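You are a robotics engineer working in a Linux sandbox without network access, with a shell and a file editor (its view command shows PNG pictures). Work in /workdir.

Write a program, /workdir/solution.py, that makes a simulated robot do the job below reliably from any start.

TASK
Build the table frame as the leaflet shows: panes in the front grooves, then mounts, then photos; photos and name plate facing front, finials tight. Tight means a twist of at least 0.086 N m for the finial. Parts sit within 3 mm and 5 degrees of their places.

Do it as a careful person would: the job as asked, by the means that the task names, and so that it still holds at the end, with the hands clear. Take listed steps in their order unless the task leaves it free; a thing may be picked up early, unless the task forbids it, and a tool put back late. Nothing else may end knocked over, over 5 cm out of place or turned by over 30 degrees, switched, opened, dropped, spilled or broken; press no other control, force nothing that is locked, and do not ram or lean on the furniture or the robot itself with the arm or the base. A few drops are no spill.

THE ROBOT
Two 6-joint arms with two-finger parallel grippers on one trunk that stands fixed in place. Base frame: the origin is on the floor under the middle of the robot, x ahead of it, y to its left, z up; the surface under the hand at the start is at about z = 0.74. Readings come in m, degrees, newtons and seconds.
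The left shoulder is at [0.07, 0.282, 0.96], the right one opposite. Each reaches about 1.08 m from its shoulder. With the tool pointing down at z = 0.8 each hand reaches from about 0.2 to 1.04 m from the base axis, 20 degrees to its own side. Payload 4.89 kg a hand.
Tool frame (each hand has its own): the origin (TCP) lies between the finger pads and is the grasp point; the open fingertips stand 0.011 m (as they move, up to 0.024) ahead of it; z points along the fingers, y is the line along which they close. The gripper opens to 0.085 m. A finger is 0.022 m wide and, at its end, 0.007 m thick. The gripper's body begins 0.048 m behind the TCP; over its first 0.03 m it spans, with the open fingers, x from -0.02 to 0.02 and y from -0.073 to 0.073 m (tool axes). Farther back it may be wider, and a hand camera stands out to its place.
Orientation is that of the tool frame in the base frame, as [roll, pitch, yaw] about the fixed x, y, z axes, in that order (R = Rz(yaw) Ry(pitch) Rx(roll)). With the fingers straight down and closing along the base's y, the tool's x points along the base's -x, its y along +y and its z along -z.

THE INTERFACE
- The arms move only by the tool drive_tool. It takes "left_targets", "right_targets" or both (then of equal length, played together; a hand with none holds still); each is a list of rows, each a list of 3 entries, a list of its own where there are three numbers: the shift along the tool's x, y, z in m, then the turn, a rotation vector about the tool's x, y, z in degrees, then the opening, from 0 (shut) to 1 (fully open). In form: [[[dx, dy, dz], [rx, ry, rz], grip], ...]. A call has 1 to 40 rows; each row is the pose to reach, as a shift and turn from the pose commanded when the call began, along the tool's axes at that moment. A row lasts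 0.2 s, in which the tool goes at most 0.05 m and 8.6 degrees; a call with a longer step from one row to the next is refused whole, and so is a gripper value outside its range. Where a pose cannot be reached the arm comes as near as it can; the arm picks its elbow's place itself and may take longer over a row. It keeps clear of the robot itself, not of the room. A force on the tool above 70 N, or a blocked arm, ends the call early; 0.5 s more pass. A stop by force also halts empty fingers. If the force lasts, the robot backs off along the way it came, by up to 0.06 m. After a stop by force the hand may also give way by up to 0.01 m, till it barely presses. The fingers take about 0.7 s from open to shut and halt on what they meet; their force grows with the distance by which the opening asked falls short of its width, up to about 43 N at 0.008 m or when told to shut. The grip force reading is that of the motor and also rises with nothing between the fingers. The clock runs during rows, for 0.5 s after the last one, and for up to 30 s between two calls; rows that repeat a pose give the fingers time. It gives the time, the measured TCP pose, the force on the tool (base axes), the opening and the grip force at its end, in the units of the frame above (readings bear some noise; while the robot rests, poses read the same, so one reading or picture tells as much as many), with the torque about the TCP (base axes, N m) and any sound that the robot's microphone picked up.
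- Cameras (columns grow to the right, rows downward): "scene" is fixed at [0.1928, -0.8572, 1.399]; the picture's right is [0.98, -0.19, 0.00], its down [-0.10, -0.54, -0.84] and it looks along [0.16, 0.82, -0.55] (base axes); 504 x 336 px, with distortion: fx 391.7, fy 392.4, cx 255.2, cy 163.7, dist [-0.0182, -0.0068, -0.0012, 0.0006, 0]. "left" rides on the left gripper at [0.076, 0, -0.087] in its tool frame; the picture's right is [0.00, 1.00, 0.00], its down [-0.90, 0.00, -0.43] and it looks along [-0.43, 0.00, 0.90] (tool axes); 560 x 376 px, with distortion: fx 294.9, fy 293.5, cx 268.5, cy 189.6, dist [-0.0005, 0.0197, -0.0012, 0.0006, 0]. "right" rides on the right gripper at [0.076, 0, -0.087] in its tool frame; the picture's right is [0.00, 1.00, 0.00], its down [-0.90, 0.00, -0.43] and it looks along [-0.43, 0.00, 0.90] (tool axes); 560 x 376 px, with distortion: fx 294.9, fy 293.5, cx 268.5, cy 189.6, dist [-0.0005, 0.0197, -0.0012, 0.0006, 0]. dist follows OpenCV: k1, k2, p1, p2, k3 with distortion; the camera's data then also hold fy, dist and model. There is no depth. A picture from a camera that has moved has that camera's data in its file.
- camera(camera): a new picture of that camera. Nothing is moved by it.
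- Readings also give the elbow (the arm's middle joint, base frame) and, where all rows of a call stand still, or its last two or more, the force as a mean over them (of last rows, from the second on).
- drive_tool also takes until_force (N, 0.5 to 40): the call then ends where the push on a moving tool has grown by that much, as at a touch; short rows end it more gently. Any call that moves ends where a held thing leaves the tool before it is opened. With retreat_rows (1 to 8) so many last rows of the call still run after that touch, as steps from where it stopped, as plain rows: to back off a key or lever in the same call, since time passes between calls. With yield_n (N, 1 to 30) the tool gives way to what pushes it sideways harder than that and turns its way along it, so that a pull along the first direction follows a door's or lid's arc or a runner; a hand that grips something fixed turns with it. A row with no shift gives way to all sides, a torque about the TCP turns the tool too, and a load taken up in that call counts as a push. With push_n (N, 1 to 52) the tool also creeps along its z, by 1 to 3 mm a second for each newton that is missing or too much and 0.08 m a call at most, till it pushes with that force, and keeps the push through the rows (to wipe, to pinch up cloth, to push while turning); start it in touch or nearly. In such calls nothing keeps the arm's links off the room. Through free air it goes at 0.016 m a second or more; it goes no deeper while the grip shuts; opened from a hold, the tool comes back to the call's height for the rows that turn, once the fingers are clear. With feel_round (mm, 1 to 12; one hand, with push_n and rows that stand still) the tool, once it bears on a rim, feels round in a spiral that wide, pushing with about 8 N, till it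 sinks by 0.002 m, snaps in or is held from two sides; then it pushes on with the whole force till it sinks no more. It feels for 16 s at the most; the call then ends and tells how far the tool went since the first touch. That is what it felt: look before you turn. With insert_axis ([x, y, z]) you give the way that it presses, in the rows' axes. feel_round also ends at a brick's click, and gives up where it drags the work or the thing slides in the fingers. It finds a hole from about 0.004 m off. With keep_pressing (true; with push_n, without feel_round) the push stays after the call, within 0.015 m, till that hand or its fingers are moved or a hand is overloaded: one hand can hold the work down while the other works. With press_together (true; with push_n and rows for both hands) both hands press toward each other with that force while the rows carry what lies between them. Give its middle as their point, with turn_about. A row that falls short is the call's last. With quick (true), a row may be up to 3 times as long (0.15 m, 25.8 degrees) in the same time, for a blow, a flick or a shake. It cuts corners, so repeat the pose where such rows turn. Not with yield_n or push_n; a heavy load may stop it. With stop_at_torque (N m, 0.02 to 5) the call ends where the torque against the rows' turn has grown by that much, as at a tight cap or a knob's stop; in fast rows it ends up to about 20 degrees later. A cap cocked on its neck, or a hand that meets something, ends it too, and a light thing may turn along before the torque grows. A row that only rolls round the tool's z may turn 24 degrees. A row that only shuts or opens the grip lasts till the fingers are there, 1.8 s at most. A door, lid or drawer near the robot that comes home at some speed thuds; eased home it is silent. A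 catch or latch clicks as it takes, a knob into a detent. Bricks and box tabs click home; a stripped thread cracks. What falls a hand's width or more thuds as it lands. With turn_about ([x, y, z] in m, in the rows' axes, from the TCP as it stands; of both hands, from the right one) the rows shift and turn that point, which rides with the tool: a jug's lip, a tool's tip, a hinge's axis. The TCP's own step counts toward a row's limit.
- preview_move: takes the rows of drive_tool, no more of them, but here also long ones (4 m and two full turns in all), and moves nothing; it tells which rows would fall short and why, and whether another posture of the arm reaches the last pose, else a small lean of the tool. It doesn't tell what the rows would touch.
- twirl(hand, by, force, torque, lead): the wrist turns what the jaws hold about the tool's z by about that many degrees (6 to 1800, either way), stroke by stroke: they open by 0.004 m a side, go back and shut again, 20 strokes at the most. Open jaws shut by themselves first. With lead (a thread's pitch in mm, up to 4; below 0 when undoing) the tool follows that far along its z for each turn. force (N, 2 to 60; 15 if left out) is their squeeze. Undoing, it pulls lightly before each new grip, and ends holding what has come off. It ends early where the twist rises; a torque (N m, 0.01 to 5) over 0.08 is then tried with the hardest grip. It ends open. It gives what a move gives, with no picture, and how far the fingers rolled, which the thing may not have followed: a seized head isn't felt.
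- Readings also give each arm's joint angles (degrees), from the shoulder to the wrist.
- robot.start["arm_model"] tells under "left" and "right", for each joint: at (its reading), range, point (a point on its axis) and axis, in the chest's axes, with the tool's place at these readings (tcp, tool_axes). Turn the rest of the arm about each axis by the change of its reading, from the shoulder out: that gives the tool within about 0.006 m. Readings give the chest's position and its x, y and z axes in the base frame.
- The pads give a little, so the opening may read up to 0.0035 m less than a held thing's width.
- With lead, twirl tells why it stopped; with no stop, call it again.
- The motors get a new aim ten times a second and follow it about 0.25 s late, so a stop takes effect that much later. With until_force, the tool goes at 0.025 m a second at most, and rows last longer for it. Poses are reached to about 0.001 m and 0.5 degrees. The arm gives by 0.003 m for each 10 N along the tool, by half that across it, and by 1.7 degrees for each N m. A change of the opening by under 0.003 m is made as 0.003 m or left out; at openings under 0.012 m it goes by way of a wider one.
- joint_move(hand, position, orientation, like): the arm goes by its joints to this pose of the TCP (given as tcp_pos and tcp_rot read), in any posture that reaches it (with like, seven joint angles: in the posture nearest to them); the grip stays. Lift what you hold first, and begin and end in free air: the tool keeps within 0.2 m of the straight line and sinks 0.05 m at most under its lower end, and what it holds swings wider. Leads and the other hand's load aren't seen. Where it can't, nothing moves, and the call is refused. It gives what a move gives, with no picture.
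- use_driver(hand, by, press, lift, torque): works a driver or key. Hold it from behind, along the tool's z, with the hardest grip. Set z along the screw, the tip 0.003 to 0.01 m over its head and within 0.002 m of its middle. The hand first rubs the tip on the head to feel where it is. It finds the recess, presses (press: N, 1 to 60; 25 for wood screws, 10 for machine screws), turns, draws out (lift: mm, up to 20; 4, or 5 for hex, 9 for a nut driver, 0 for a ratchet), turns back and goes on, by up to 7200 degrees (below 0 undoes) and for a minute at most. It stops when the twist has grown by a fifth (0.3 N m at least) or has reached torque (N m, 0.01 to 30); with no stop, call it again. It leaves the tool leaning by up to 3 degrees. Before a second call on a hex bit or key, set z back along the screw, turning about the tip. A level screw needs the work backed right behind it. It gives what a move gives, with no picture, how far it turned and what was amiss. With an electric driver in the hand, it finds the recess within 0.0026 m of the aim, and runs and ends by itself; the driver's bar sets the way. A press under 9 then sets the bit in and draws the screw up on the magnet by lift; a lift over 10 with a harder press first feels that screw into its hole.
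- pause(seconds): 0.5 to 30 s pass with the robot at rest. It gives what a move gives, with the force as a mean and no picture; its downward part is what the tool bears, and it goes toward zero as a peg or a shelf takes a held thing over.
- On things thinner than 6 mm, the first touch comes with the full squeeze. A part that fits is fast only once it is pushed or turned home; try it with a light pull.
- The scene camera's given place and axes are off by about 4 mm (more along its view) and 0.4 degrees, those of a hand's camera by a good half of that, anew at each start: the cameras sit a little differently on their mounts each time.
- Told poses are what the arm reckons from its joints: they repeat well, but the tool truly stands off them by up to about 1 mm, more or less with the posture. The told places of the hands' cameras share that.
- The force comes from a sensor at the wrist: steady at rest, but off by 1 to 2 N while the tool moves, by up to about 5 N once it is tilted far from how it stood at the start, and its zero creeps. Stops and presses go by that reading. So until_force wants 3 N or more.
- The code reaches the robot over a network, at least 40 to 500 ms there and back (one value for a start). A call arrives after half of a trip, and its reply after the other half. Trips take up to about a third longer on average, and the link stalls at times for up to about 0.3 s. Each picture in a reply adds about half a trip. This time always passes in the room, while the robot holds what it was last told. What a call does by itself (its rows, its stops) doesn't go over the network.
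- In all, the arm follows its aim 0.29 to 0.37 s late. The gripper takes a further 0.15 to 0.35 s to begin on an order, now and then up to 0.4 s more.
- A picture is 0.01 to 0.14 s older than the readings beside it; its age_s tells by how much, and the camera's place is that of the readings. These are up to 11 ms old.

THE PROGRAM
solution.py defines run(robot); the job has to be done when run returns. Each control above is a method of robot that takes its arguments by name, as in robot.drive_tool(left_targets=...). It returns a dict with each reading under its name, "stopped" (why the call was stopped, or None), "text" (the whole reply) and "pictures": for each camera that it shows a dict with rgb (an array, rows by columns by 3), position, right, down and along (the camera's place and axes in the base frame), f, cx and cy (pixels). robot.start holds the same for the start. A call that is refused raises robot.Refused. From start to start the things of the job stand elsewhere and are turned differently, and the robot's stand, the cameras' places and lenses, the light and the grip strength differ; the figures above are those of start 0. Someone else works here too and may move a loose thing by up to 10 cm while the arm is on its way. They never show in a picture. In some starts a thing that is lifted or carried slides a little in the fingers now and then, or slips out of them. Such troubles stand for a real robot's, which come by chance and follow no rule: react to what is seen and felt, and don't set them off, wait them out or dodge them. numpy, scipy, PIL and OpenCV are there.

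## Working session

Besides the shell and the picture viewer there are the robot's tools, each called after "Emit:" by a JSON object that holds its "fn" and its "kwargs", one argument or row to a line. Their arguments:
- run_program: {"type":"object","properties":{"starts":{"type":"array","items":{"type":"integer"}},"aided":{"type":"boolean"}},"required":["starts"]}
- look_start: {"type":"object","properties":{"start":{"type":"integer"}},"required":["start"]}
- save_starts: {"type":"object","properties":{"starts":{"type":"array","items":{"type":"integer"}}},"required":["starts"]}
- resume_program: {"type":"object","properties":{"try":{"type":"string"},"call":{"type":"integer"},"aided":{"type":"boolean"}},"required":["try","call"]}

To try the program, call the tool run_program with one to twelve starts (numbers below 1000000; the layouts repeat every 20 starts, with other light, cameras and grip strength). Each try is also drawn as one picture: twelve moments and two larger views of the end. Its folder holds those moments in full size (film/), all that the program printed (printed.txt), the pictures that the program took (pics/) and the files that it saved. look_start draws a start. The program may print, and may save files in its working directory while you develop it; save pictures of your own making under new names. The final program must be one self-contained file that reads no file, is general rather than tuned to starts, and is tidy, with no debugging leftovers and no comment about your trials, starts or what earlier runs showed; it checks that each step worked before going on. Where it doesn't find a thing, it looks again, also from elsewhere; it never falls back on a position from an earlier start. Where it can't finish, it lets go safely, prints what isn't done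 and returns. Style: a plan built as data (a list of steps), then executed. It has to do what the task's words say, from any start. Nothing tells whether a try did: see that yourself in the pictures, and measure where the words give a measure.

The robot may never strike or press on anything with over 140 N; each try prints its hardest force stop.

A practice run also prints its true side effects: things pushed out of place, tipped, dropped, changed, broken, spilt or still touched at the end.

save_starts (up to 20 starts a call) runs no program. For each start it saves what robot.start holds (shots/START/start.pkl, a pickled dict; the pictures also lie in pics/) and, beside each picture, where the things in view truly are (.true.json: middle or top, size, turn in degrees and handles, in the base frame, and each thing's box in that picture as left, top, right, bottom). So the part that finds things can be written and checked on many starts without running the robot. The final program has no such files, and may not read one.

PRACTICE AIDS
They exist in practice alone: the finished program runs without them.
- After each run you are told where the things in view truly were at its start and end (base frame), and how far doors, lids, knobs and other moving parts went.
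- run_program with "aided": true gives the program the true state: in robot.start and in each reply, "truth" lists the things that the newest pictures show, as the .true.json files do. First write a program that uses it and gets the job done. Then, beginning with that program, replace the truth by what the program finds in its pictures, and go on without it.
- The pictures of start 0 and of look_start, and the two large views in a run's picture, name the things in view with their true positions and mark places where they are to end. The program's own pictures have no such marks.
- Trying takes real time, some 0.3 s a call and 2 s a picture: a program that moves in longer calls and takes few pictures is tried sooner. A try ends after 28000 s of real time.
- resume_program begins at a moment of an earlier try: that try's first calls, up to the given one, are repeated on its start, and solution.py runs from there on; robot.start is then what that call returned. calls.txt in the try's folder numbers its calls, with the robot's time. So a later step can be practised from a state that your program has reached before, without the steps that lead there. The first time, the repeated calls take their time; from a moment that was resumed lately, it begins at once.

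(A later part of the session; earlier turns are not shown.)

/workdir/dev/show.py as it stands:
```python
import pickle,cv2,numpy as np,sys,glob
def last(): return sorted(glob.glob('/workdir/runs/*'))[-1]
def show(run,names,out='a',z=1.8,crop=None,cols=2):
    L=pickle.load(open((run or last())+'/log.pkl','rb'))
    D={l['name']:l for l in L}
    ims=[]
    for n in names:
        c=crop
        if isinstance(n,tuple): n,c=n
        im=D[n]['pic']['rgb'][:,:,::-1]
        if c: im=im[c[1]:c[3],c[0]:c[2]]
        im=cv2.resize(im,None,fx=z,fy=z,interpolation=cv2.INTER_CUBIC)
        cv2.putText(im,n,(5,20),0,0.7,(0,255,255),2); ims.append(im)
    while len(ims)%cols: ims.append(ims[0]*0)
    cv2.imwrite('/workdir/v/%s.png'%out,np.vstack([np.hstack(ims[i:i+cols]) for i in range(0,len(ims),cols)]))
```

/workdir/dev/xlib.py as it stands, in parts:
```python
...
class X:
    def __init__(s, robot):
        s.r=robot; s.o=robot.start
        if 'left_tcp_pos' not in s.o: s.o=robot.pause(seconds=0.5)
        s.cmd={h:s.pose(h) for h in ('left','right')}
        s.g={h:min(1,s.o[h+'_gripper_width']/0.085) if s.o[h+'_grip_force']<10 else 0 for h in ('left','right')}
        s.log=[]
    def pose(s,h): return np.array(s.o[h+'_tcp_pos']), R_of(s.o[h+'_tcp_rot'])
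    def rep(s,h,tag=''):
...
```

View /workdir/v/a.png

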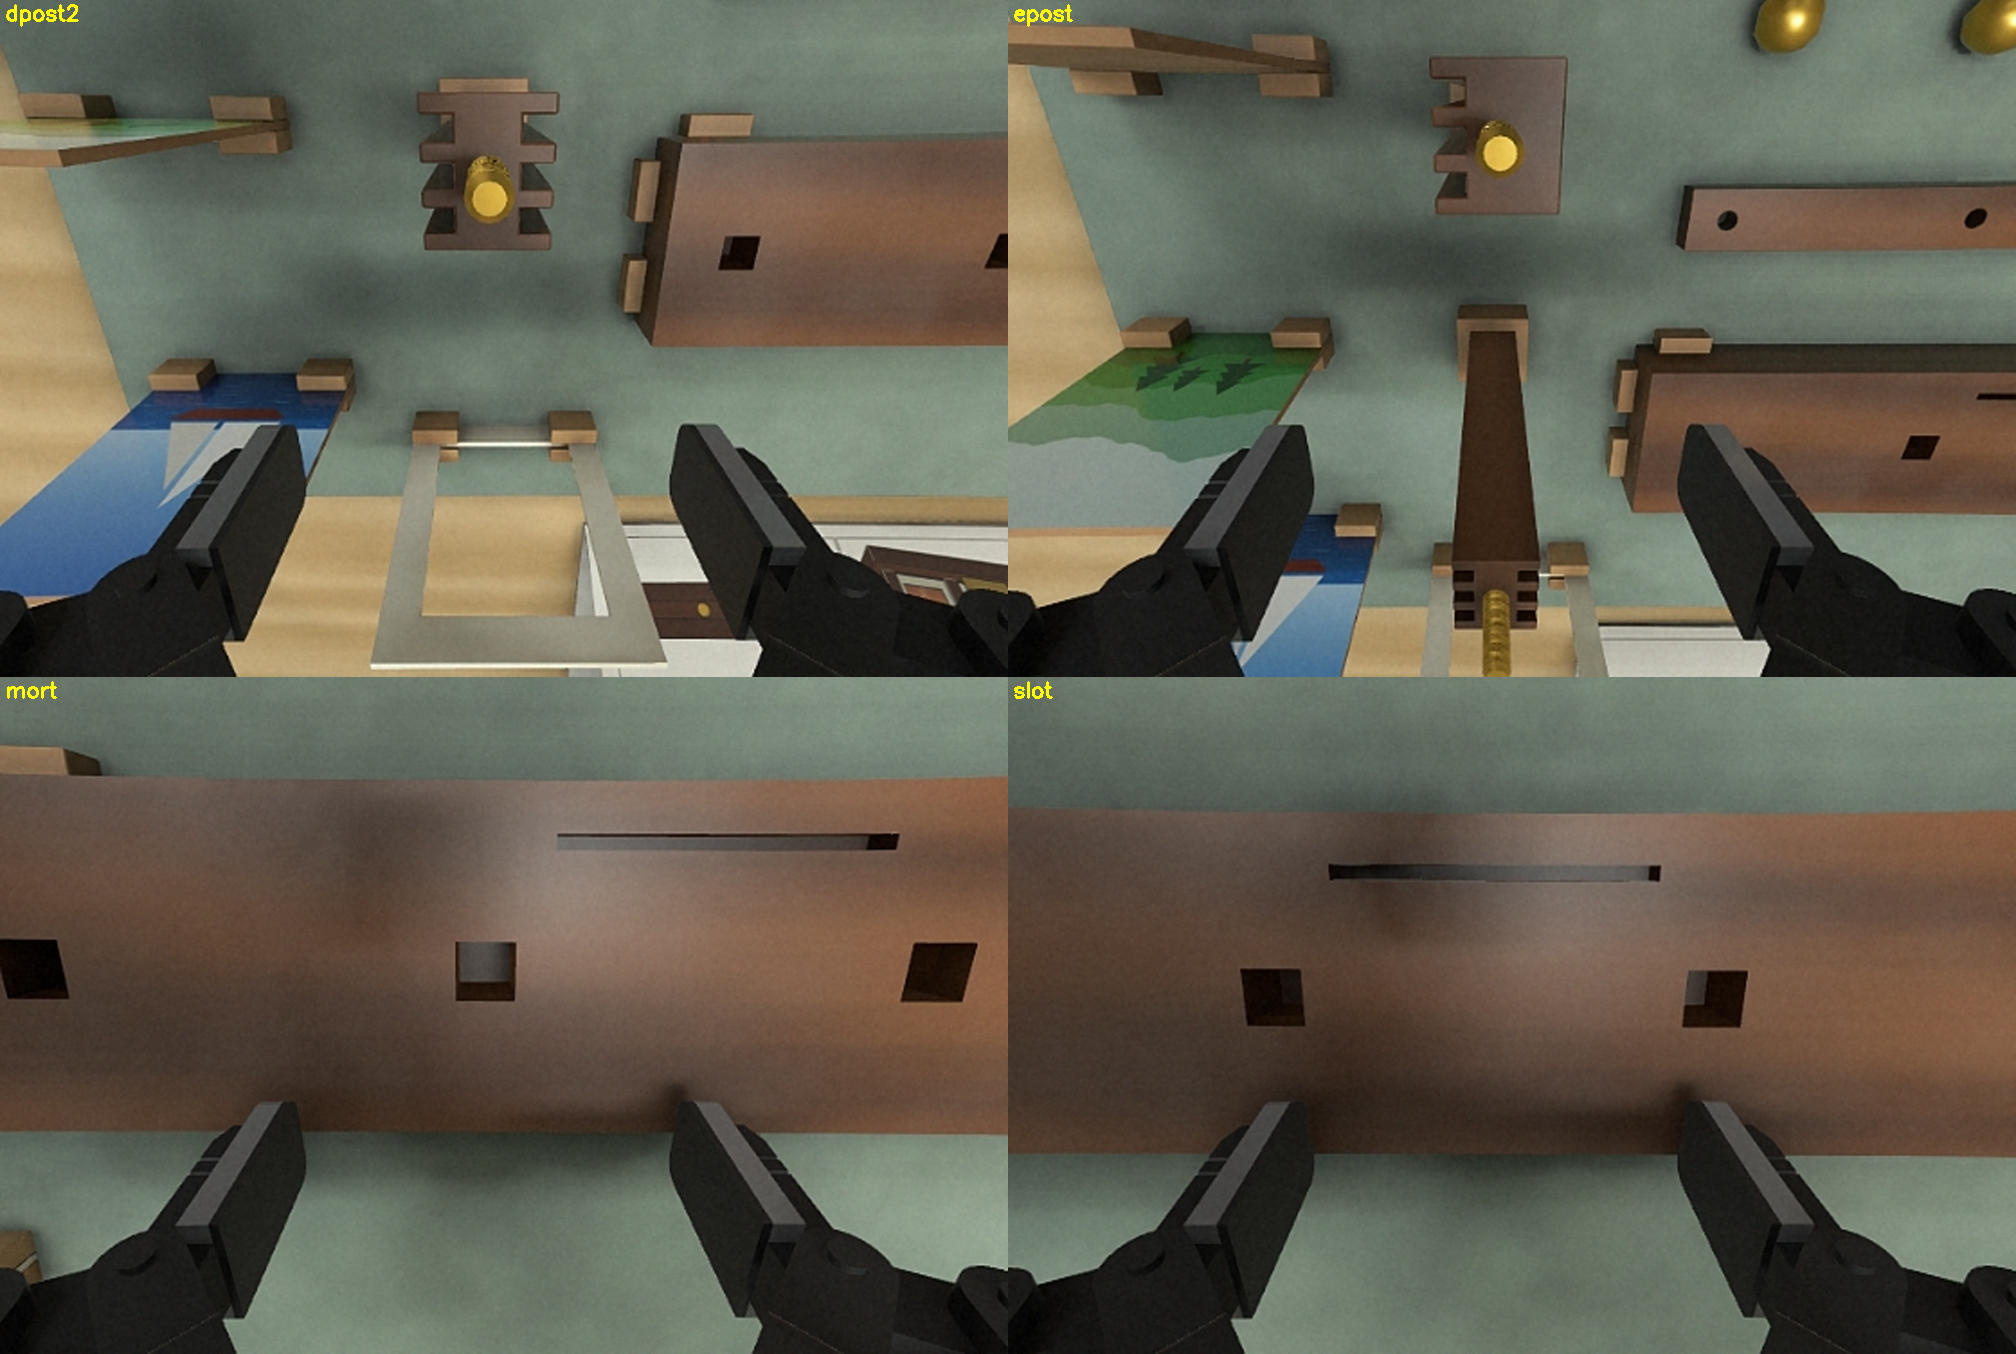

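View /workdir/v/b.png

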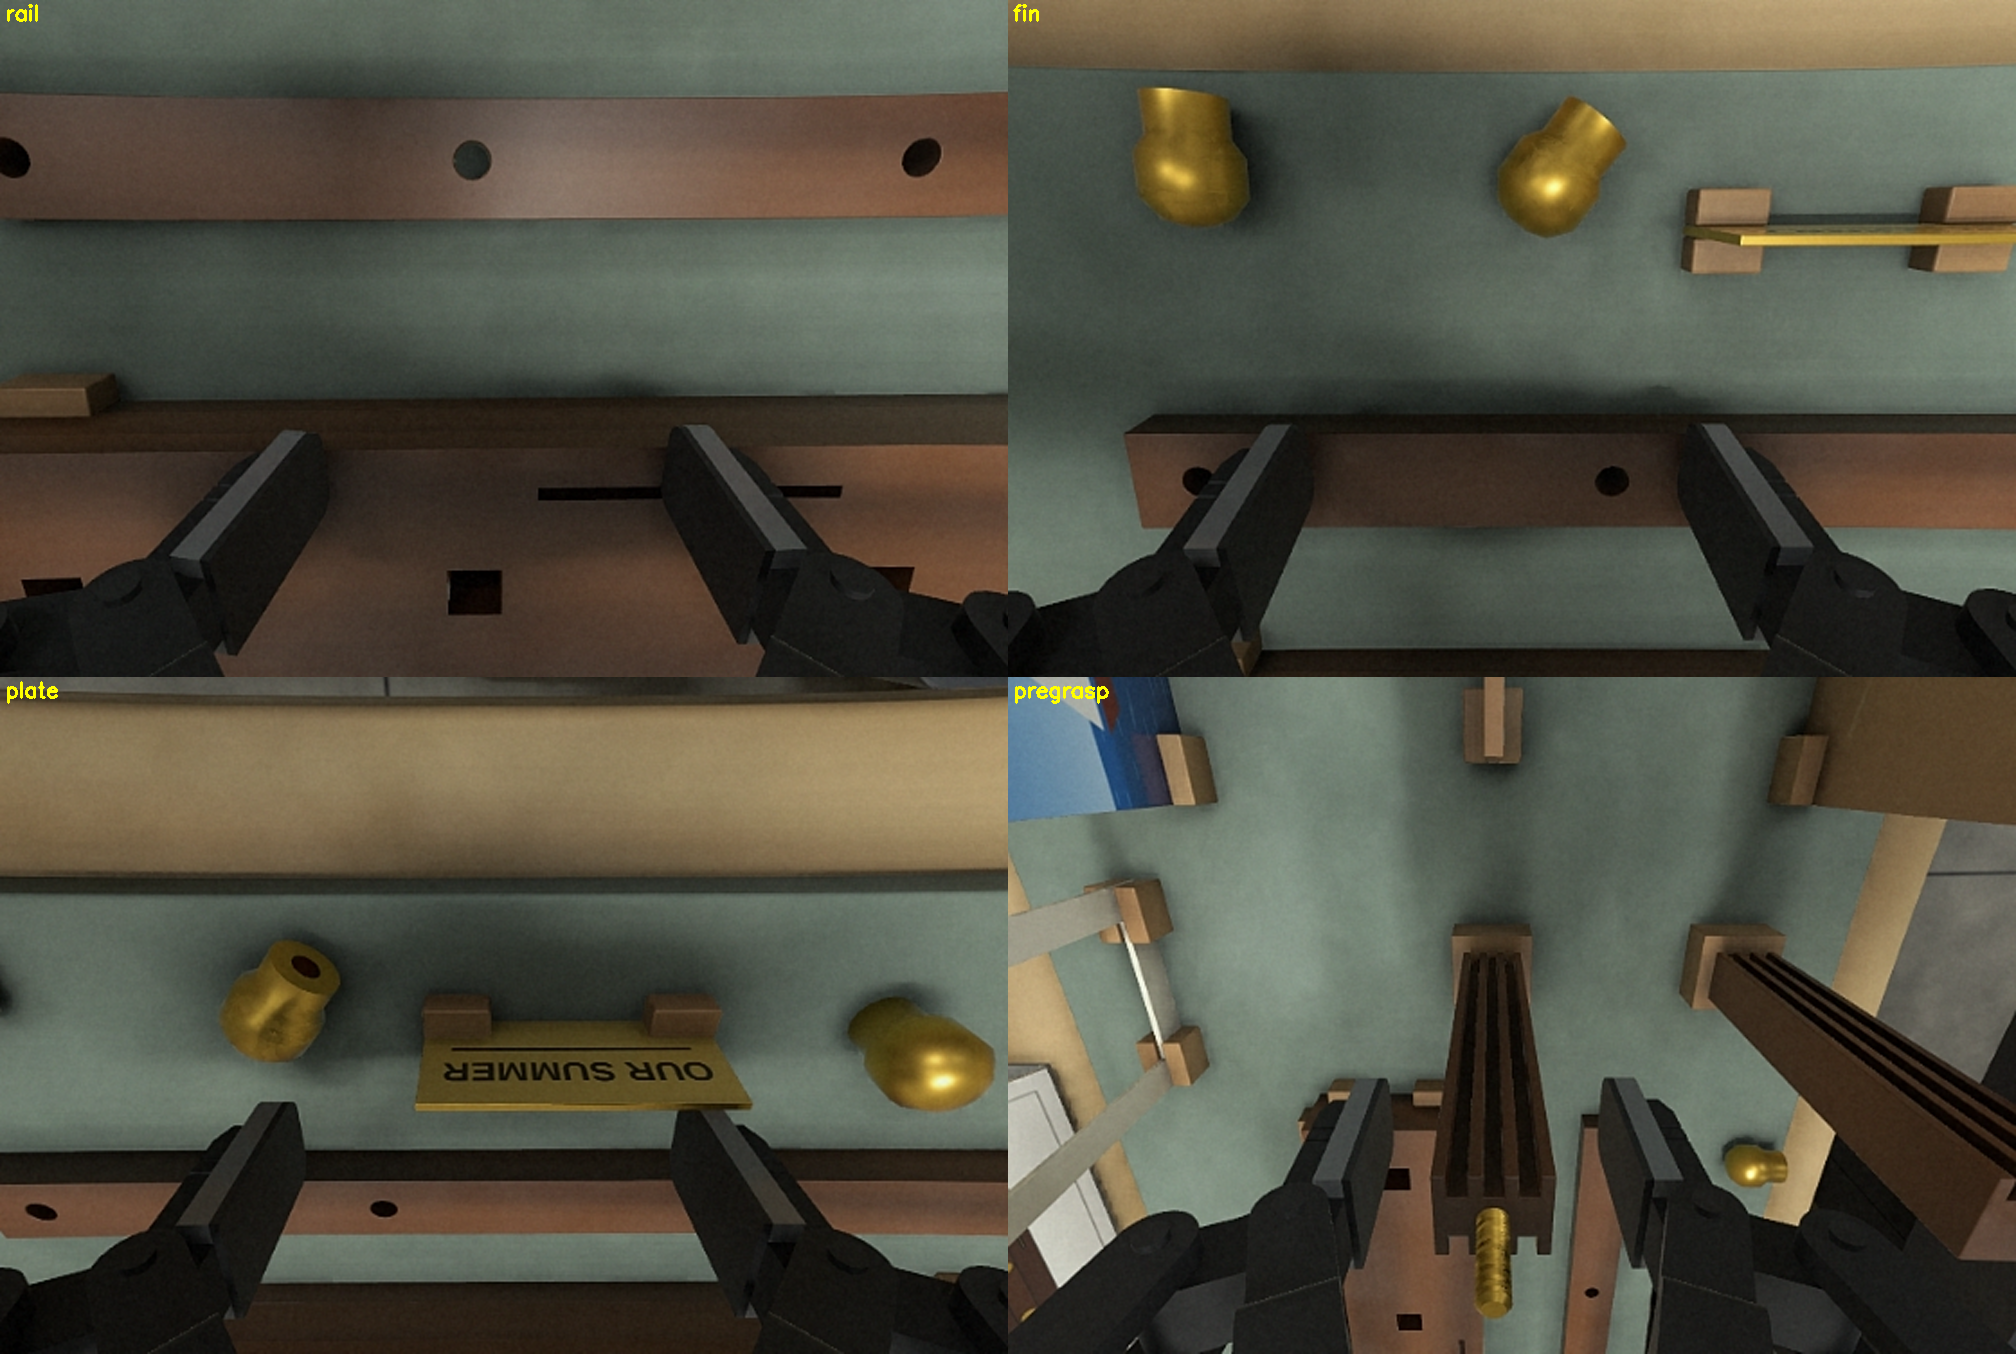

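View /workdir/v/c.png

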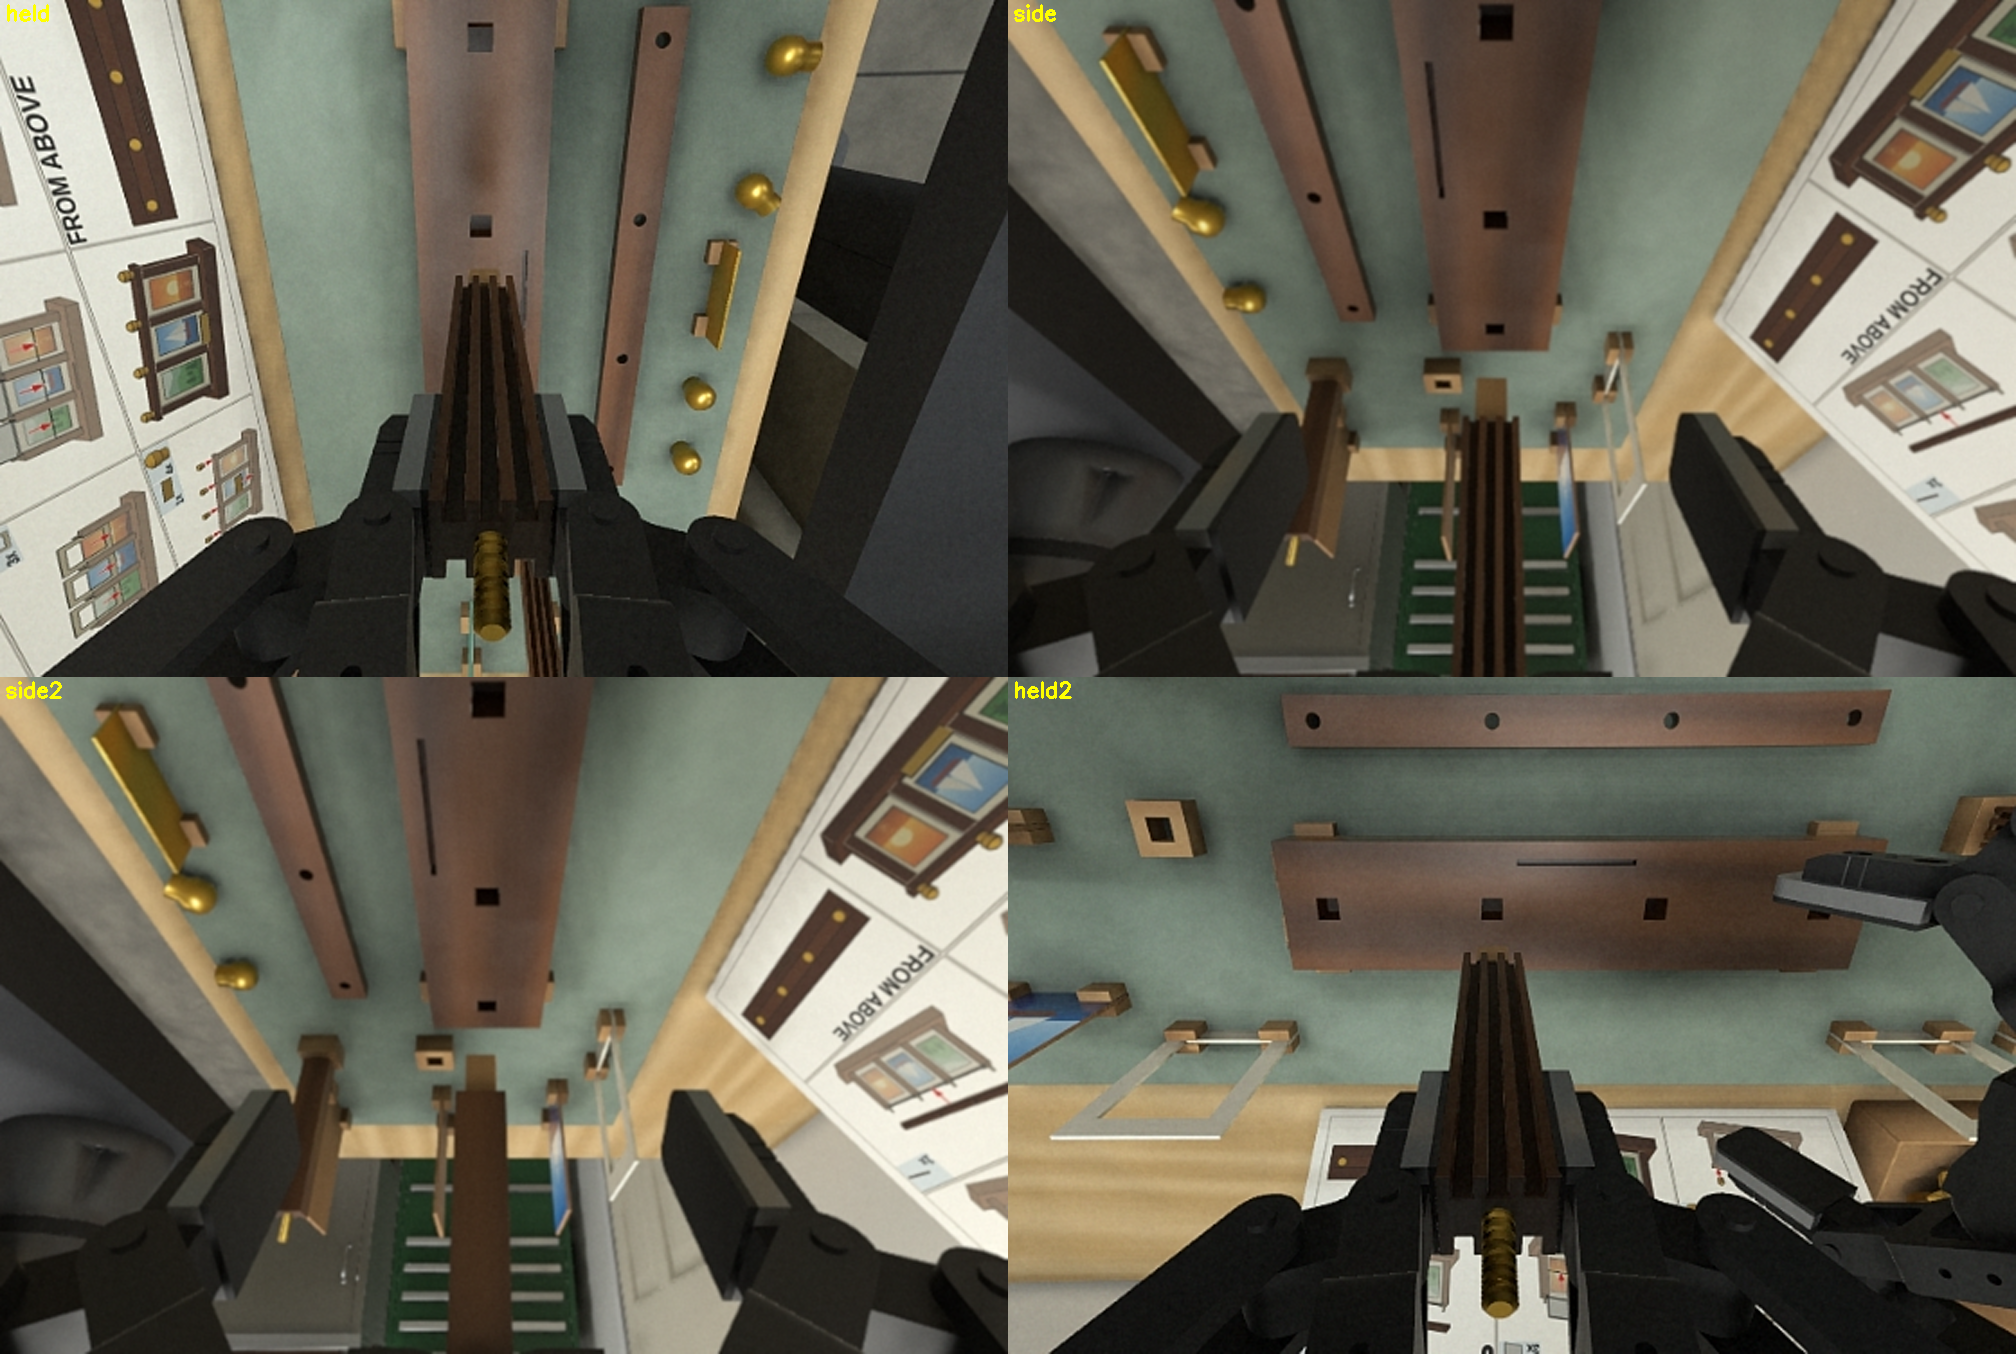

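```bash
cd /workdir/dev; cat > geo.py <<'EOF'
import numpy as np, cv2, pickle
from scipy.spatial.transform import Rotation as Rot
from scipy.ndimage import map_coordinates
np.set_printoptions(precision=4, suppress=True, linewidth=160)
class Cam:
    def __init__(s,pic,corr=np.zeros(6)):
        s.pic=pic
        A=np.array([pic['right'],pic['down'],pic['along']],float).T
        u,_,vt=np.linalg.svd(A); A=u@vt
        s.R=A@Rot.from_rotvec(corr[3:]).as_matrix(); s.p=np.array(pic['position'])+A@corr[:3]
        s.K=np.array([[pic['f'],0,pic['cx']],[0,pic['fy'],pic['cy']],[0,0,1]]); s.d=np.array(pic['dist'],float)
    def proj(s,P):
        Q=(np.asarray(P,float)-s.p)@s.R; x=Q[...,0]/Q[...,2]; y=Q[...,1]/Q[...,2]
        k1,k2,p1,p2,k3=s.d; r=x*x+y*y; g=1+r*(k1+r*(k2+r*k3))
        return np.stack([(x*g+2*p1*x*y+p2*(r+2*x*x))*s.K[0,0]+s.K[0,2],(y*g+p1*(r+2*y*y)+2*p2*x*y)*s.K[1,1]+s.K[1,2]],-1)
    def ray(s,uv):
        n=cv2.undistortPoints(np.array(uv,float).reshape(-1,1,2),s.K,s.d).reshape(-1,2)
        return np.c_[n,np.ones(len(n))]@s.R.T
    def onz(s,uv,z):
        r=s.ray(uv); return s.p+r*((z-s.p[2])/r[:,2])[:,None]
    def rect(s,o,a,b,na,nb):
        P=np.array(o)+np.arange(na)[None,:,None]*np.array(a)+np.arange(nb)[:,None,None]*np.array(b)
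        uv=s.proj(P).astype(np.float32)
        return cv2.remap(s.pic['rgb'],uv[...,0],uv[...,1],cv2.INTER_CUBIC)
def tri(obs):
    A=np.zeros((3,3));b=np.zeros(3)
    for c,uv in obs:
        r=c.ray([uv])[0]; r/=np.linalg.norm(r); M=np.eye(3)-np.outer(r,r); A+=M; b+=M@c.p
    return np.linalg.solve(A,b)
def load(run):
    import glob
    return {l['name']:l for l in pickle.load(open(glob.glob('/workdir/runs/%s*'%run)[0]+'/log.pkl','rb'))}
EOF
python3 -c "
from geo import *
D=load('003'); C={k:Cam(v['pic']) for k,v in D.items()}
def P(x,y,ox=0,oy=0): return ((x-ox+.5)/1.8-.5,(y-oy+.5)/1.8-.5)
print('mort corner',tri([(C['mort'],P(456,942,0,677)),(C['slot'],P(1241,969,1008,677))]))
print('mort corner',tri([(C['mort'],P(516,1000,0,677)),(C['slot'],P(1305,1025,1008,677))]))
print('mort corner',tri([(C['mort'],P(915,943,0,677)),(C['slot'],P(1689,971,1008,677)),(C['held2'],P(1646,899,1008,677))]))
print('slot',tri([(C['mort'],P(557,834,0,677)),(C['slot'],P(1329,865,1008,677))]),tri([(C['mort'],P(896,850,0,677)),(C['slot'],P(1660,881,1008,677))]))
print('post top',tri([(C['dpost2'],P(418,93)),(C['epost'],P(1454,561,1008))]),tri([(C['dpost2'],P(551,249)),(C['epost'],P(1537,628,1008))]))
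print('stud top',tri([(C['dpost2'],P(490,199)),(C['pregrasp'],P(1493,1307,1008,677))]))
ims=[]
for n,o in (('dpost2',[0.417,-0.3,0.898]),('epost',[0.317,-0.3,0.898])):
    im=C[n].rect(np.array(o)-[.02,.02,0],[0,5e-5,0],[5e-5,0,0],800,800)[:,:,::-1].copy()
    for i in range(0,800,20):
        l=15 if i%100==0 else 6
        cv2.line(im,(i,0),(i,l),(0,255,255)); cv2.line(im,(0,i),(l,i),(0,255,255))
    ims.append(im)
cv2.imwrite('../v/a.png',np.hstack(ims))
"; python3 -c "
from show import *
show(None,['base0','base90','base150','base-90'],'b')"
```

```text
mort corner [ 0.4557 -0.1061  0.7808]
mort corner [ 0.4687 -0.0927  0.7817]
mort corner [ 0.4562 -0.0063  0.7826]
slot [ 0.4329 -0.0846  0.7803] [ 0.4363 -0.0132  0.7802]
post top [ 0.4057 -0.3082  0.8987] [ 0.4279 -0.2888  0.8989]
stud top [ 0.4164 -0.2986  0.9163]
```

View /workdir/v/a.png

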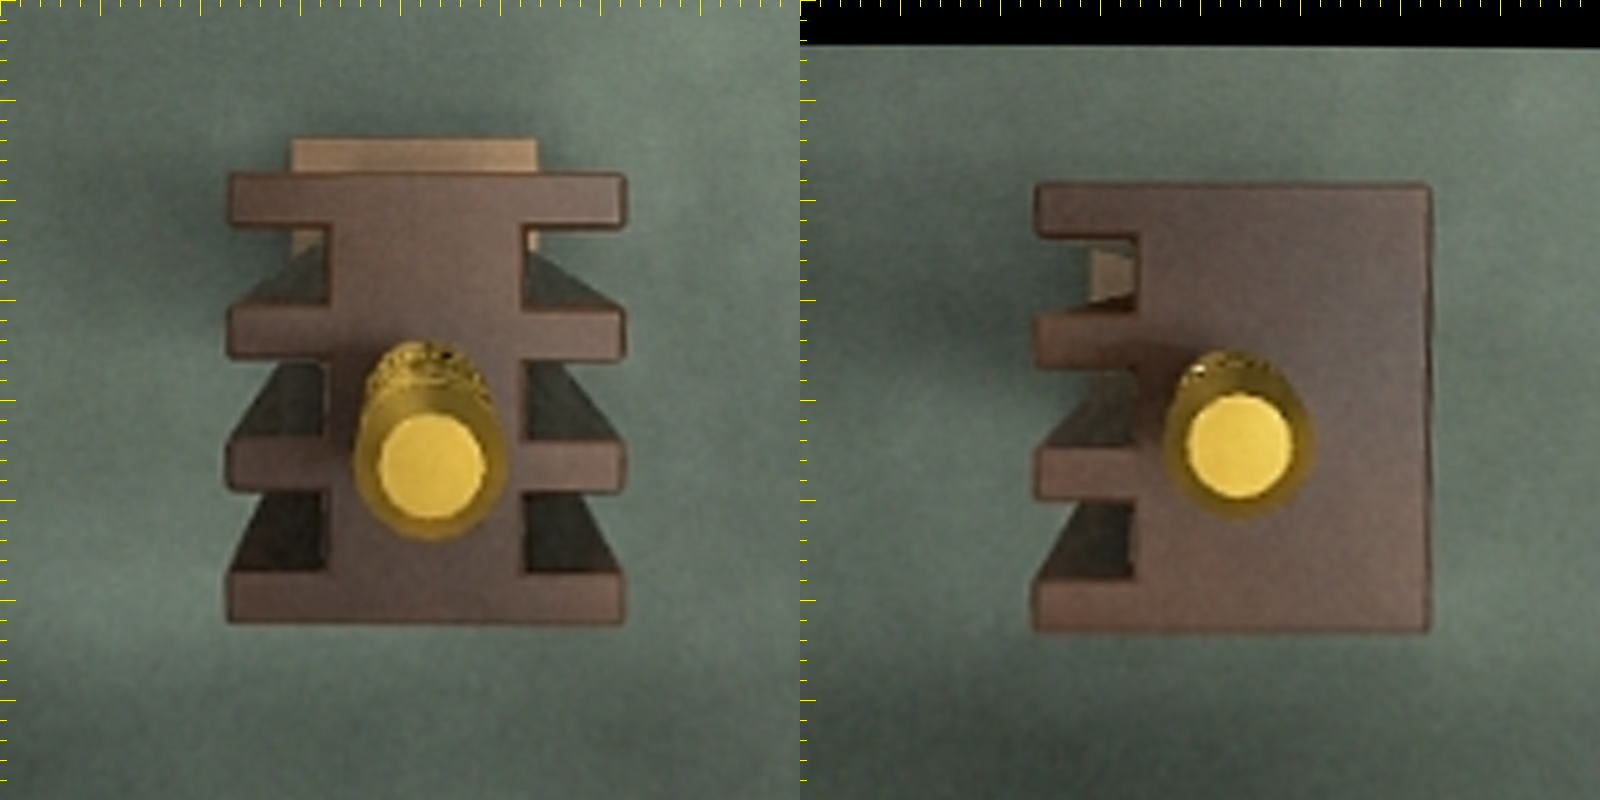

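```bash
mkdir -p /workdir/src; cd /workdir/src; cat > a_vision.py <<'EOF'
import itertools

import cv2
import numpy as np
from scipy import ndimage
from scipy.spatial.transform import Rotation

MM = 0.001
DEG = np.pi / 180
EX, EY, EZ = np.eye(3)


# ---------------------------------------------------------------- geometry

def turn(axis, degrees):
    return Rotation.from_rotvec(np.multiply(axis, degrees * DEG)).as_matrix()


def rotvec(R):
    return Rotation.from_matrix(R).as_rotvec()


def unit(v):
    return v / np.maximum(np.linalg.norm(v, axis=-1, keepdims=True), 1e-12)


def mm(*values):
    return np.array(values, float) * MM


class Pose:
    """A place p and an orientation R; a @ b chains two poses, a(points) maps points."""

    def __init__(self, p=(0, 0, 0), R=None):
        self.p = np.array(p, float)
        self.R = np.eye(3) if R is None else np.array(R, float)

    def __matmul__(self, other):
        return Pose(self(other.p), self.R @ other.R)

    def __call__(self, points):
        return np.asarray(points, float) @ self.R.T + self.p

    def inverse(self):
        return Pose(-self.R.T @ self.p, self.R.T)

    def shifted(self, shift):
        return Pose(self.p + shift, self.R)

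    def nudged(self, step):
        """Shifted and turned by six small numbers, given along its own axes."""
        return self @ Pose(step[:3], Rotation.from_rotvec(step[3:]).as_matrix())

    def step_to(self, other):
        relative = self.inverse() @ other
        return np.concatenate([relative.p, rotvec(relative.R)])

    @property
    def yaw(self):
        return np.arctan2(self.R[1, 0], self.R[0, 0]) / DEG

    @property
    def tilt(self):
        return np.arccos(np.clip(self.R[2, 2], -1, 1)) / DEG


def spread(shift, angle):
    """Six standard deviations, from millimetres and degrees."""
    return np.concatenate([np.broadcast_to(shift, 3) * MM, np.broadcast_to(angle, 3) * DEG])


class Shape:
    """Points along the edges of a thing, and the blocks that it hides things with (built in mm)."""

    def __init__(self):
        self.points = np.zeros((0, 3))
        self.tangents = np.zeros((0, 3))
        self.blocks = np.zeros((0, 2, 3))

    def add(self, points, tangents):
        self.points = np.vstack([self.points, points * MM])
        self.tangents = np.vstack([self.tangents, np.broadcast_to(tangents, points.shape)])
        return self

    def line(self, a, b, gap):
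        a, b = np.array(a, float), np.array(b, float)
        count = max(1, round(np.linalg.norm(b - a) / gap))
        return self.add(a + np.outer((np.arange(count) + 0.5) / count, b - a), unit(b - a))

    def loop(self, corners, gap):
        for a, b in zip(corners, corners[1:] + corners[:1]):
            self.line(a, b, gap)
        return self

    def rectangle(self, x, y, z, half_x, half_y, gap):
        signs = ((-1, -1), (1, -1), (1, 1), (-1, 1))
        return self.loop([(x + i * half_x, y + j * half_y, z) for i, j in signs], gap)

    def circle(self, centre, radius, count):
        angles = np.arange(count) * 2 * np.pi / count
        spokes = np.outer(np.cos(angles), EX) + np.outer(np.sin(angles), EY)
        return self.add(np.array(centre) + radius * spokes, np.cross(EZ, spokes))

    def prism(self, outline, low, high, gap, upright_gap):
        for z in (low, high):
            self.loop([(x, y, z) for x, y in outline], gap)
        for x, y in outline:
            self.line((x, y, low), (x, y, high), upright_gap)
        return self

    def block(self, low, high):
        self.blocks = np.concatenate([self.blocks, np.sort([low, high], axis=0)[None] * MM])
        return self

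    def box(self, half_x, half_y, low, high, gap):
        outline = [(-half_x, -half_y), (half_x, -half_y), (half_x, half_y), (-half_x, half_y)]
        return self.prism(outline, low, high, gap, gap)

    def solid_box(self, half_x, half_y, low, high, gap):
        return self.box(half_x, half_y, low, high, gap).block((-half_x, -half_y, low), (half_x, half_y, high))

    def edges(self, eye):
        return self.points, self.tangents

    def hides(self, eye, points):
        """Which points lie behind a block as seen from eye (all in the shape's axes)."""
        if not len(self.blocks):
            return np.zeros(len(points), bool)
        rays = points - eye
        rays[np.abs(rays) < 1e-9] = 1e-9
        shrunk = self.blocks + np.array([[0.03 * MM], [-0.03 * MM]])
        reach = (shrunk[:, :, None, :] - eye) / rays
        enter, leave = reach.min(axis=1).max(axis=2), reach.max(axis=1).min(axis=2)
        return ((enter < leave) & (enter < 1) & (leave > 0)).any(axis=0)


class Body:
    def __init__(self, name, shape, pose):
        self.name, self.shape, self.pose = name, shape, pose


# ---------------------------------------------------------------- pictures

class Picture:
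    """One picture of a hand camera. mount.pose corrects its told place, slack the arm's own error."""

    def __init__(self, data, mount, screens=()):
        axes = np.array([data["right"], data["down"], data["along"]], float).T
        self.told = Pose(data["position"], Rotation.from_matrix(axes).as_matrix())
        self.mount, self.screens = mount, list(screens)
        self.slack = Body("slack", None, Pose())
        self.focal = np.array([data["f"], data.get("fy", data["f"])])
        self.centre = np.array([data["cx"], data["cy"]])
        self.dist = np.array(data.get("dist", np.zeros(5)), float)
        self.rgb = np.asarray(data["rgb"], np.float32)
        self.size = np.array(self.rgb.shape[1::-1])
        light = self.rgb @ np.float32([0.3, 0.59, 0.11])
        red, green, blue = self.rgb.transpose(2, 0, 1)
        tints = [cv2.GaussianBlur(t, (0, 0), 0.7) for t in (0.8 * (red - green), 0.5 * (blue - light))]
        self.layers = np.array([cv2.GaussianBlur(light, (0, 0), 0.5)] + tints)
        self.splines = [ndimage.spline_filter(layer, output=np.float32) for layer in self.layers]
        self.slopes = {}

    @property
    def pose(self):
        return self.told @ self.mount.pose @ self.slack.pose

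    def project(self, points):
        local = self.pose.inverse()(points)
        depth = np.maximum(local[..., 2], 1e-3)
        x, y = np.clip(local[..., 0] / depth, -3, 3), np.clip(local[..., 1] / depth, -3, 3)
        k1, k2, p1, p2, k3 = self.dist
        r = np.minimum(x * x + y * y, 2.0)
        gain = 1 + r * (k1 + r * (k2 + r * k3))
        bent = np.stack([x * gain + 2 * p1 * x * y + p2 * (r + 2 * x * x),
                         y * gain + 2 * p2 * x * y + p1 * (r + 2 * y * y)], axis=-1)
        return bent * self.focal + self.centre

    def on_level(self, pixels, z):
        """Where the rays through these pixels meet the level z."""
        plain = (np.array(pixels, float).reshape(-1, 1, 2) - self.centre) / self.focal
        plain = cv2.undistortPoints(plain, np.eye(3), self.dist).reshape(-1, 2)
        pose = self.pose
        rays = np.c_[plain, np.ones(len(plain))] @ pose.R.T
        return pose.p + rays * ((z - pose.p[2]) / rays[:, 2])[:, None]

    def inside(self, pixels, border=3):
        return ((pixels > border) & (pixels < self.size - 1 - border)).all(axis=-1)

    def sees(self, points, others=()):
        seen = self.inside(self.project(points))
        eye = self.pose.p
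        for body in [*self.screens, *others]:
            back = body.pose.inverse()
            seen[seen] = ~body.shape.hides(back(eye), back(points[seen]))
        return seen

    def colours(self, points):
        pixels = np.clip(np.rint(self.project(points)).astype(int), 0, self.size - 1)
        return self.rgb[pixels[..., 1], pixels[..., 0]]

    def edge_samples(self, body, others=()):
        """The body's edge points in view (own axes), with the picture's unit normals to the edges."""
        points, tangents = body.shape.edges(body.pose.inverse()(self.pose.p))
        seen = self.sees(body.pose(points), [body] + [b for b in others if b is not body])
        points, tangents = points[seen], tangents[seen]
        along = self.project(body.pose(points + MM * tangents)) - self.project(body.pose(points))
        long_enough = np.linalg.norm(along, axis=1) > 0.15
        return points[long_enough], unit(along[long_enough])[:, ::-1] * (1, -1)

    def edge_strength(self, pixels, normals, blur):
        """From 0 to 1: how clearly an edge with these normals runs through these pixels."""
        if blur not in self.slopes:
            self.slopes[blur] = np.stack([
                np.stack([ndimage.gaussian_filter(layer, blur, order=order) for layer in self.layers], -1)
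                for order in ((0, 1), (1, 0))], axis=2) * np.float32(np.hypot(blur, 1))
        index = np.clip(np.rint(pixels).astype(int), 0, self.size - 1)
        slopes = self.slopes[blur][index[..., 1], index[..., 0]]
        nx, ny = normals[..., :1].astype(np.float32), normals[..., 1:].astype(np.float32)
        across = np.linalg.norm(slopes[..., 0, :] * nx + slopes[..., 1, :] * ny, axis=-1)
        along = np.linalg.norm(slopes[..., 0, :] * ny - slopes[..., 1, :] * nx, axis=-1)
        clear = np.maximum(across - along, 0)
        return clear / (clear + 5) * self.inside(pixels, 1)

    def nearest_edges(self, pixels, normals, reach):
        """How far along each normal the likeliest edge lies (pixels), and its strength from 0 to 1."""
        offsets = np.arange(-np.ceil(2 * reach) - 1.5, np.ceil(2 * reach) + 1.6, 0.5)
        tangents = normals[:, ::-1] * (1, -1)
        grid = (pixels[:, None, None] + offsets[None, :, None, None] * normals[:, None, None]
                + np.array([-1.0, 0.0, 1.0])[None, None, :, None] * tangents[:, None, None])
        profiles = np.stack([ndimage.map_coordinates(s, [grid[..., 1], grid[..., 0]], prefilter=False,
                                                     mode="nearest").mean(axis=2) for s in self.splines], -1)
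        slope = np.linalg.norm(profiles[:, 2:] - profiles[:, :-2], axis=-1)
        before, here, after = slope[:, :-2], slope[:, 1:-1], slope[:, 2:]
        offsets = offsets[2:-2]
        merit = ((here >= before) & (here > after)) * here / (here + 10) * np.exp(-0.5 * (offsets / reach) ** 2)
        pick = np.arange(len(pixels)), merit.argmax(axis=1)
        a, b, c = before[pick], here[pick], after[pick]
        fraction = np.clip(0.5 * (a - c) / np.minimum(a - 2 * b + c, -1e-6), -0.5, 0.5)
        return offsets[pick[1]] + 0.5 * fraction, (merit[pick] > 0) * b * b / (b * b + 16)


def search(body, pictures, steps, others=(), blur=1.0):
    """Move the body by that one of the steps (rows of six, own axes) where its edges show best."""
    turns = Rotation.from_rotvec(steps[:, 3:]).as_matrix()
    score, count = np.zeros(len(steps)), 0
    for picture in pictures:
        points, normals = picture.edge_samples(body, others)
        stride = len(points) // 250 + 1
        for part in np.array_split(np.arange(len(steps)), len(steps) // 1000 + 1):
            moved = points[::stride] @ turns[part].transpose(0, 2, 1) + steps[part, None, :3]
            strength = picture.edge_strength(picture.project(body.pose(moved)), normals[::stride], blur)
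            score[part] += stride * strength.sum(axis=1)
        count += len(points)
    body.pose = body.pose.nudged(steps[score.argmax()])
    return score.max() / max(count, 1)


def grid(**ranges):
    """All steps within +-reach at the given spacing: x, y, z in mm and roll, pitch, yaw in degrees."""
    axes = []
    for name, scale in zip(("x", "y", "z", "roll", "pitch", "yaw"), spread(1, 1)):
        reach, spacing = ranges.get(name, (0, 1))
        count = round(reach / spacing)
        axes.append(np.arange(-count, count + 1) * spacing * scale)
    return np.array(list(itertools.product(*axes)))


def fit(pictures, bodies, free, others=(), reaches=(2.5, 1.8, 1.2, 0.9, 0.8)):
    """Lay the bodies' edges on those in the pictures by robust least squares.

    free maps whatever may move (bodies, camera mounts, slacks) to its six standard deviations.
    Returns for each body the share of its edge points in view that found an edge."""
    column = {body: 6 * i for i, body in enumerate(free)}
    start = {body: body.pose for body in free}
    prior = np.concatenate(list(free.values())) ** -2.0
    share = {}
    for reach in reaches:
        matrix = np.diag(prior)
        vector = -prior * np.concatenate([start[body].step_to(body.pose) for body in free])
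        tally = {body: np.zeros(2) for body in bodies}
        for picture, body in itertools.product(pictures, bodies):
            points, normals = picture.edge_samples(body, [*bodies, *others])
            if not len(points):
                continue
            world = body.pose(points)
            offset, strength = picture.nearest_edges(picture.project(world), normals, reach)
            tally[body] += (strength * (np.abs(offset) < 0.9)).sum(), len(points)
            weight = strength / (1 + (offset / (0.6 * reach)) ** 2) ** 2 / 0.6 ** 2
            local = picture.pose.inverse()(world)
            pull = normals * picture.focal / local[:, 2:]
            pull = np.c_[pull, -(pull * local[:, :2]).sum(axis=1) / local[:, 2]]
            own = pull @ picture.pose.R.T @ body.pose.R
            by_camera = -np.c_[pull, np.cross(local, pull)]
            rows = np.zeros((len(points), len(prior)))
            for mover, block in ((body, np.c_[own, np.cross(points, own)]),
                                 (picture.mount, by_camera), (picture.slack, by_camera)):
                if mover in column:
                    rows[:, column[mover]:column[mover] + 6] = block
            matrix += rows.T @ (rows * weight[:, None])
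            vector += rows.T @ (weight * offset)
        steps = np.linalg.solve(matrix, vector)
        for body, first in column.items():
            body.pose = body.pose.nudged(steps[first:first + 6])
        share = {body: found / max(total, 20) for body, (found, total) in tally.items()}
    return share
EOF
cd ../dev; cat > vt.py <<'EOF'
import sys; sys.path.insert(0,'/workdir/src')
from a_vision import *
import pickle,glob
np.set_printoptions(precision=3, suppress=True, linewidth=170)
def load(run):
    return {l['name']:l for l in pickle.load(open(glob.glob('/workdir/runs/%s*'%run)[0]+'/log.pkl','rb'))}
def tool_of(read,h): return Pose(read[h+'_tcp_pos'],Rotation.from_euler('xyz',read[h+'_tcp_rot'],degrees=True).as_matrix())
def draw(p,bodies,z=2,others=(),crop=None):
    im=cv2.resize(p.rgb[:,:,::-1].astype(np.uint8),None,fx=z,fy=z,interpolation=cv2.INTER_CUBIC)
    for b in bodies:
        pts,n=p.edge_samples(b,[*bodies,*others])
        if not len(pts): continue
        uv=p.project(b.pose(pts)); off,st=p.nearest_edges(uv,n,0.8)
        for (u,v),o,s in zip((uv+.5)*z-.5,off,st):
            cv2.circle(im,(int(round(u*8)),int(round(v*8))),8,(0,255,0) if abs(o)<0.9 and s>0.5 else (0,0,255),-1,cv2.LINE_AA,3)
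    if crop: im=im[int(crop[1]*z):int(crop[3]*z),int(crop[0]*z):int(crop[2]*z)]
    return im
def sheet(ims,out='a',cols=2):
    ims=list(ims)
    while len(ims)%cols: ims.append(ims[0]*0)
    cv2.imwrite('/workdir/v/%s.png'%out,np.vstack([np.hstack(ims[i:i+cols]) for i in range(0,len(ims),cols)]))
def st(s): return np.concatenate([s[:3]*1000,s[3:]/DEG])
def pp(P): return np.concatenate([P.p*1000,rotvec(P.R)/DEG])
def dimfit(make,d0,items,others=()):
    """items: (picture, pose); returns the update of the dimensions (mm)"""
    d0=np.array(d0,float); A=np.eye(len(d0))*0.01; b=np.zeros(len(d0)); s0=make(d0)
    Js=[(make(d0+1e-6*e).points-s0.points)/1e-6 for e in np.eye(len(d0))]
    for p,pose in items:
        W=pose(s0.points); seen=p.sees(W,[Body('',s0,pose),*others])
        uv=p.project(W); al=p.project(pose(s0.points+MM*s0.tangents))-uv; seen&=np.linalg.norm(al,axis=1)>.15
        if not seen.any(): continue
        n=unit(al[seen])[:,::-1]*(1,-1); off,s=p.nearest_edges(uv[seen],n,1.5)
        J=np.array([((p.project(pose(s0.points+0.01*j))-uv)[seen]*n).sum(1)/0.01 for j in Js]).T
        w=s/(1+(off/0.8)**2)**2; A+=J.T@(J*w[:,None]); b+=J.T@(w*off)
    return d0+np.linalg.solve(A,b)
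EOF
cat > t1.py <<'EOF'
from vt import *
D=load('003'); mount=Body('m',None,Pose())
def fingers(w):
    s=Shape()
    for k in (-1,1): s.block((-13,k*(w/2-2),-30),(13,k*(w/2+18),14)); s.block((-22,k*20,-80),(22,k*80,-25))
    return s
P={k:Picture(v['pic'],mount,[Body('f',fingers(85),tool_of(v['read'],'right'))]) for k,v in D.items() if k in('base0','base90','base150','base-90','mort','slot','epost','dpost')}
def base(d):
    hx,hy,m,pitch,sx,sw,sl,h=d
    s=Shape().rectangle(0,0,0,hx,hy,4.1).block((-hx,-hy,-h),(hx,hy,0))
    for k in(-1.5,-.5,.5,1.5): s.rectangle(0,k*pitch,0,m,m,2.3)
    s.rectangle(sx,0,0,sw,sl,3.1)
    return s
d=np.array([39.5,178,6.6,100,-27.5,1.6,35.6,28])
B=Body('base',base(d),Pose([0.462,-0.05,0.78]))
print(search(B,[P['base0'],P['mort']],grid(x=(4,1),y=(4,1),z=(4,2))),pp(B.pose))
for it in range(5):
    free={B:spread([5,5,5],[.01,.01,1]),mount:spread(3,.4)}
    for p in P.values(): p.slack.pose=Pose(); free[p.slack]=spread(.3,.02)
    print(fit(list(P.values()),[B],free)[B],pp(B.pose),pp(mount.pose))
    d=dimfit(base,d,[(p,B.pose) for p in P.values()]); print(d); B.shape=base(d)
for k,p in P.items(): print(k,pp(p.slack.pose))
sheet([draw(P[k],[B],1.8) for k in('base0','base90','base150','mort')])
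EOF
time python3 t1.py
```

```text
0.6563259905896651 [462. -50. 782.   0.   0.   0.]
0.9187339668843284 [462.055 -50.648 780.933   0.007  -0.002  -0.032] [-1.099  0.326  1.651  0.323  0.237 -0.067]
[ 39.52  178.004   6.65   99.991 -27.597   1.632  35.234  28.   ]
0.9222882770469576 [462.063 -50.68  780.452   0.012  -0.003   0.005] [-1.12   0.211  2.078  0.305  0.242 -0.107]
[ 39.539 178.018   6.66   99.995 -27.641   1.638  35.208  28.   ]
0.9226013373143924 [462.064 -50.682 780.272   0.017  -0.004   0.019] [-1.138  0.126  2.212  0.286  0.246 -0.123]
[ 39.552 178.042   6.662 100.007 -27.666   1.638  35.212  28.   ]
0.9225659956843216 [462.064 -50.678 780.196   0.022  -0.005   0.025] [-1.151  0.091  2.252  0.278  0.249 -0.13 ]
[ 39.563 178.073   6.663 100.024 -27.682   1.635  35.218  28.   ]
0.9225535564541076 [462.063 -50.671 780.158   0.026  -0.005   0.029] [-1.16   0.073  2.257  0.274  0.251 -0.134]
[ 39.572 178.107   6.665 100.042 -27.692   1.635  35.224  28.   ]
dpost [ 1.248 -0.398  0.043  0.008  0.017 -0.003]
epost [ 0.677  0.589 -0.266 -0.012  0.015  0.005]
base0 [-0.406 -0.168  0.413  0.003 -0.011 -0.003]
base90 [-0.218 -0.077  0.346  0.003 -0.003 -0.005]
base150 [-0.116 -0.151  0.044  0.003 -0.002  0.002]
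base-90 [-0.025  0.314  0.273 -0.006 -0.001  0.001]
mort [-0.343 -0.215 -0.386  0.002 -0.006  0.001]
slot [-0.817  0.106 -0.467 -0.001 -0.009  0.001]
real	0m1.693s
user	0m2.550s
sys	0m0.145s
```

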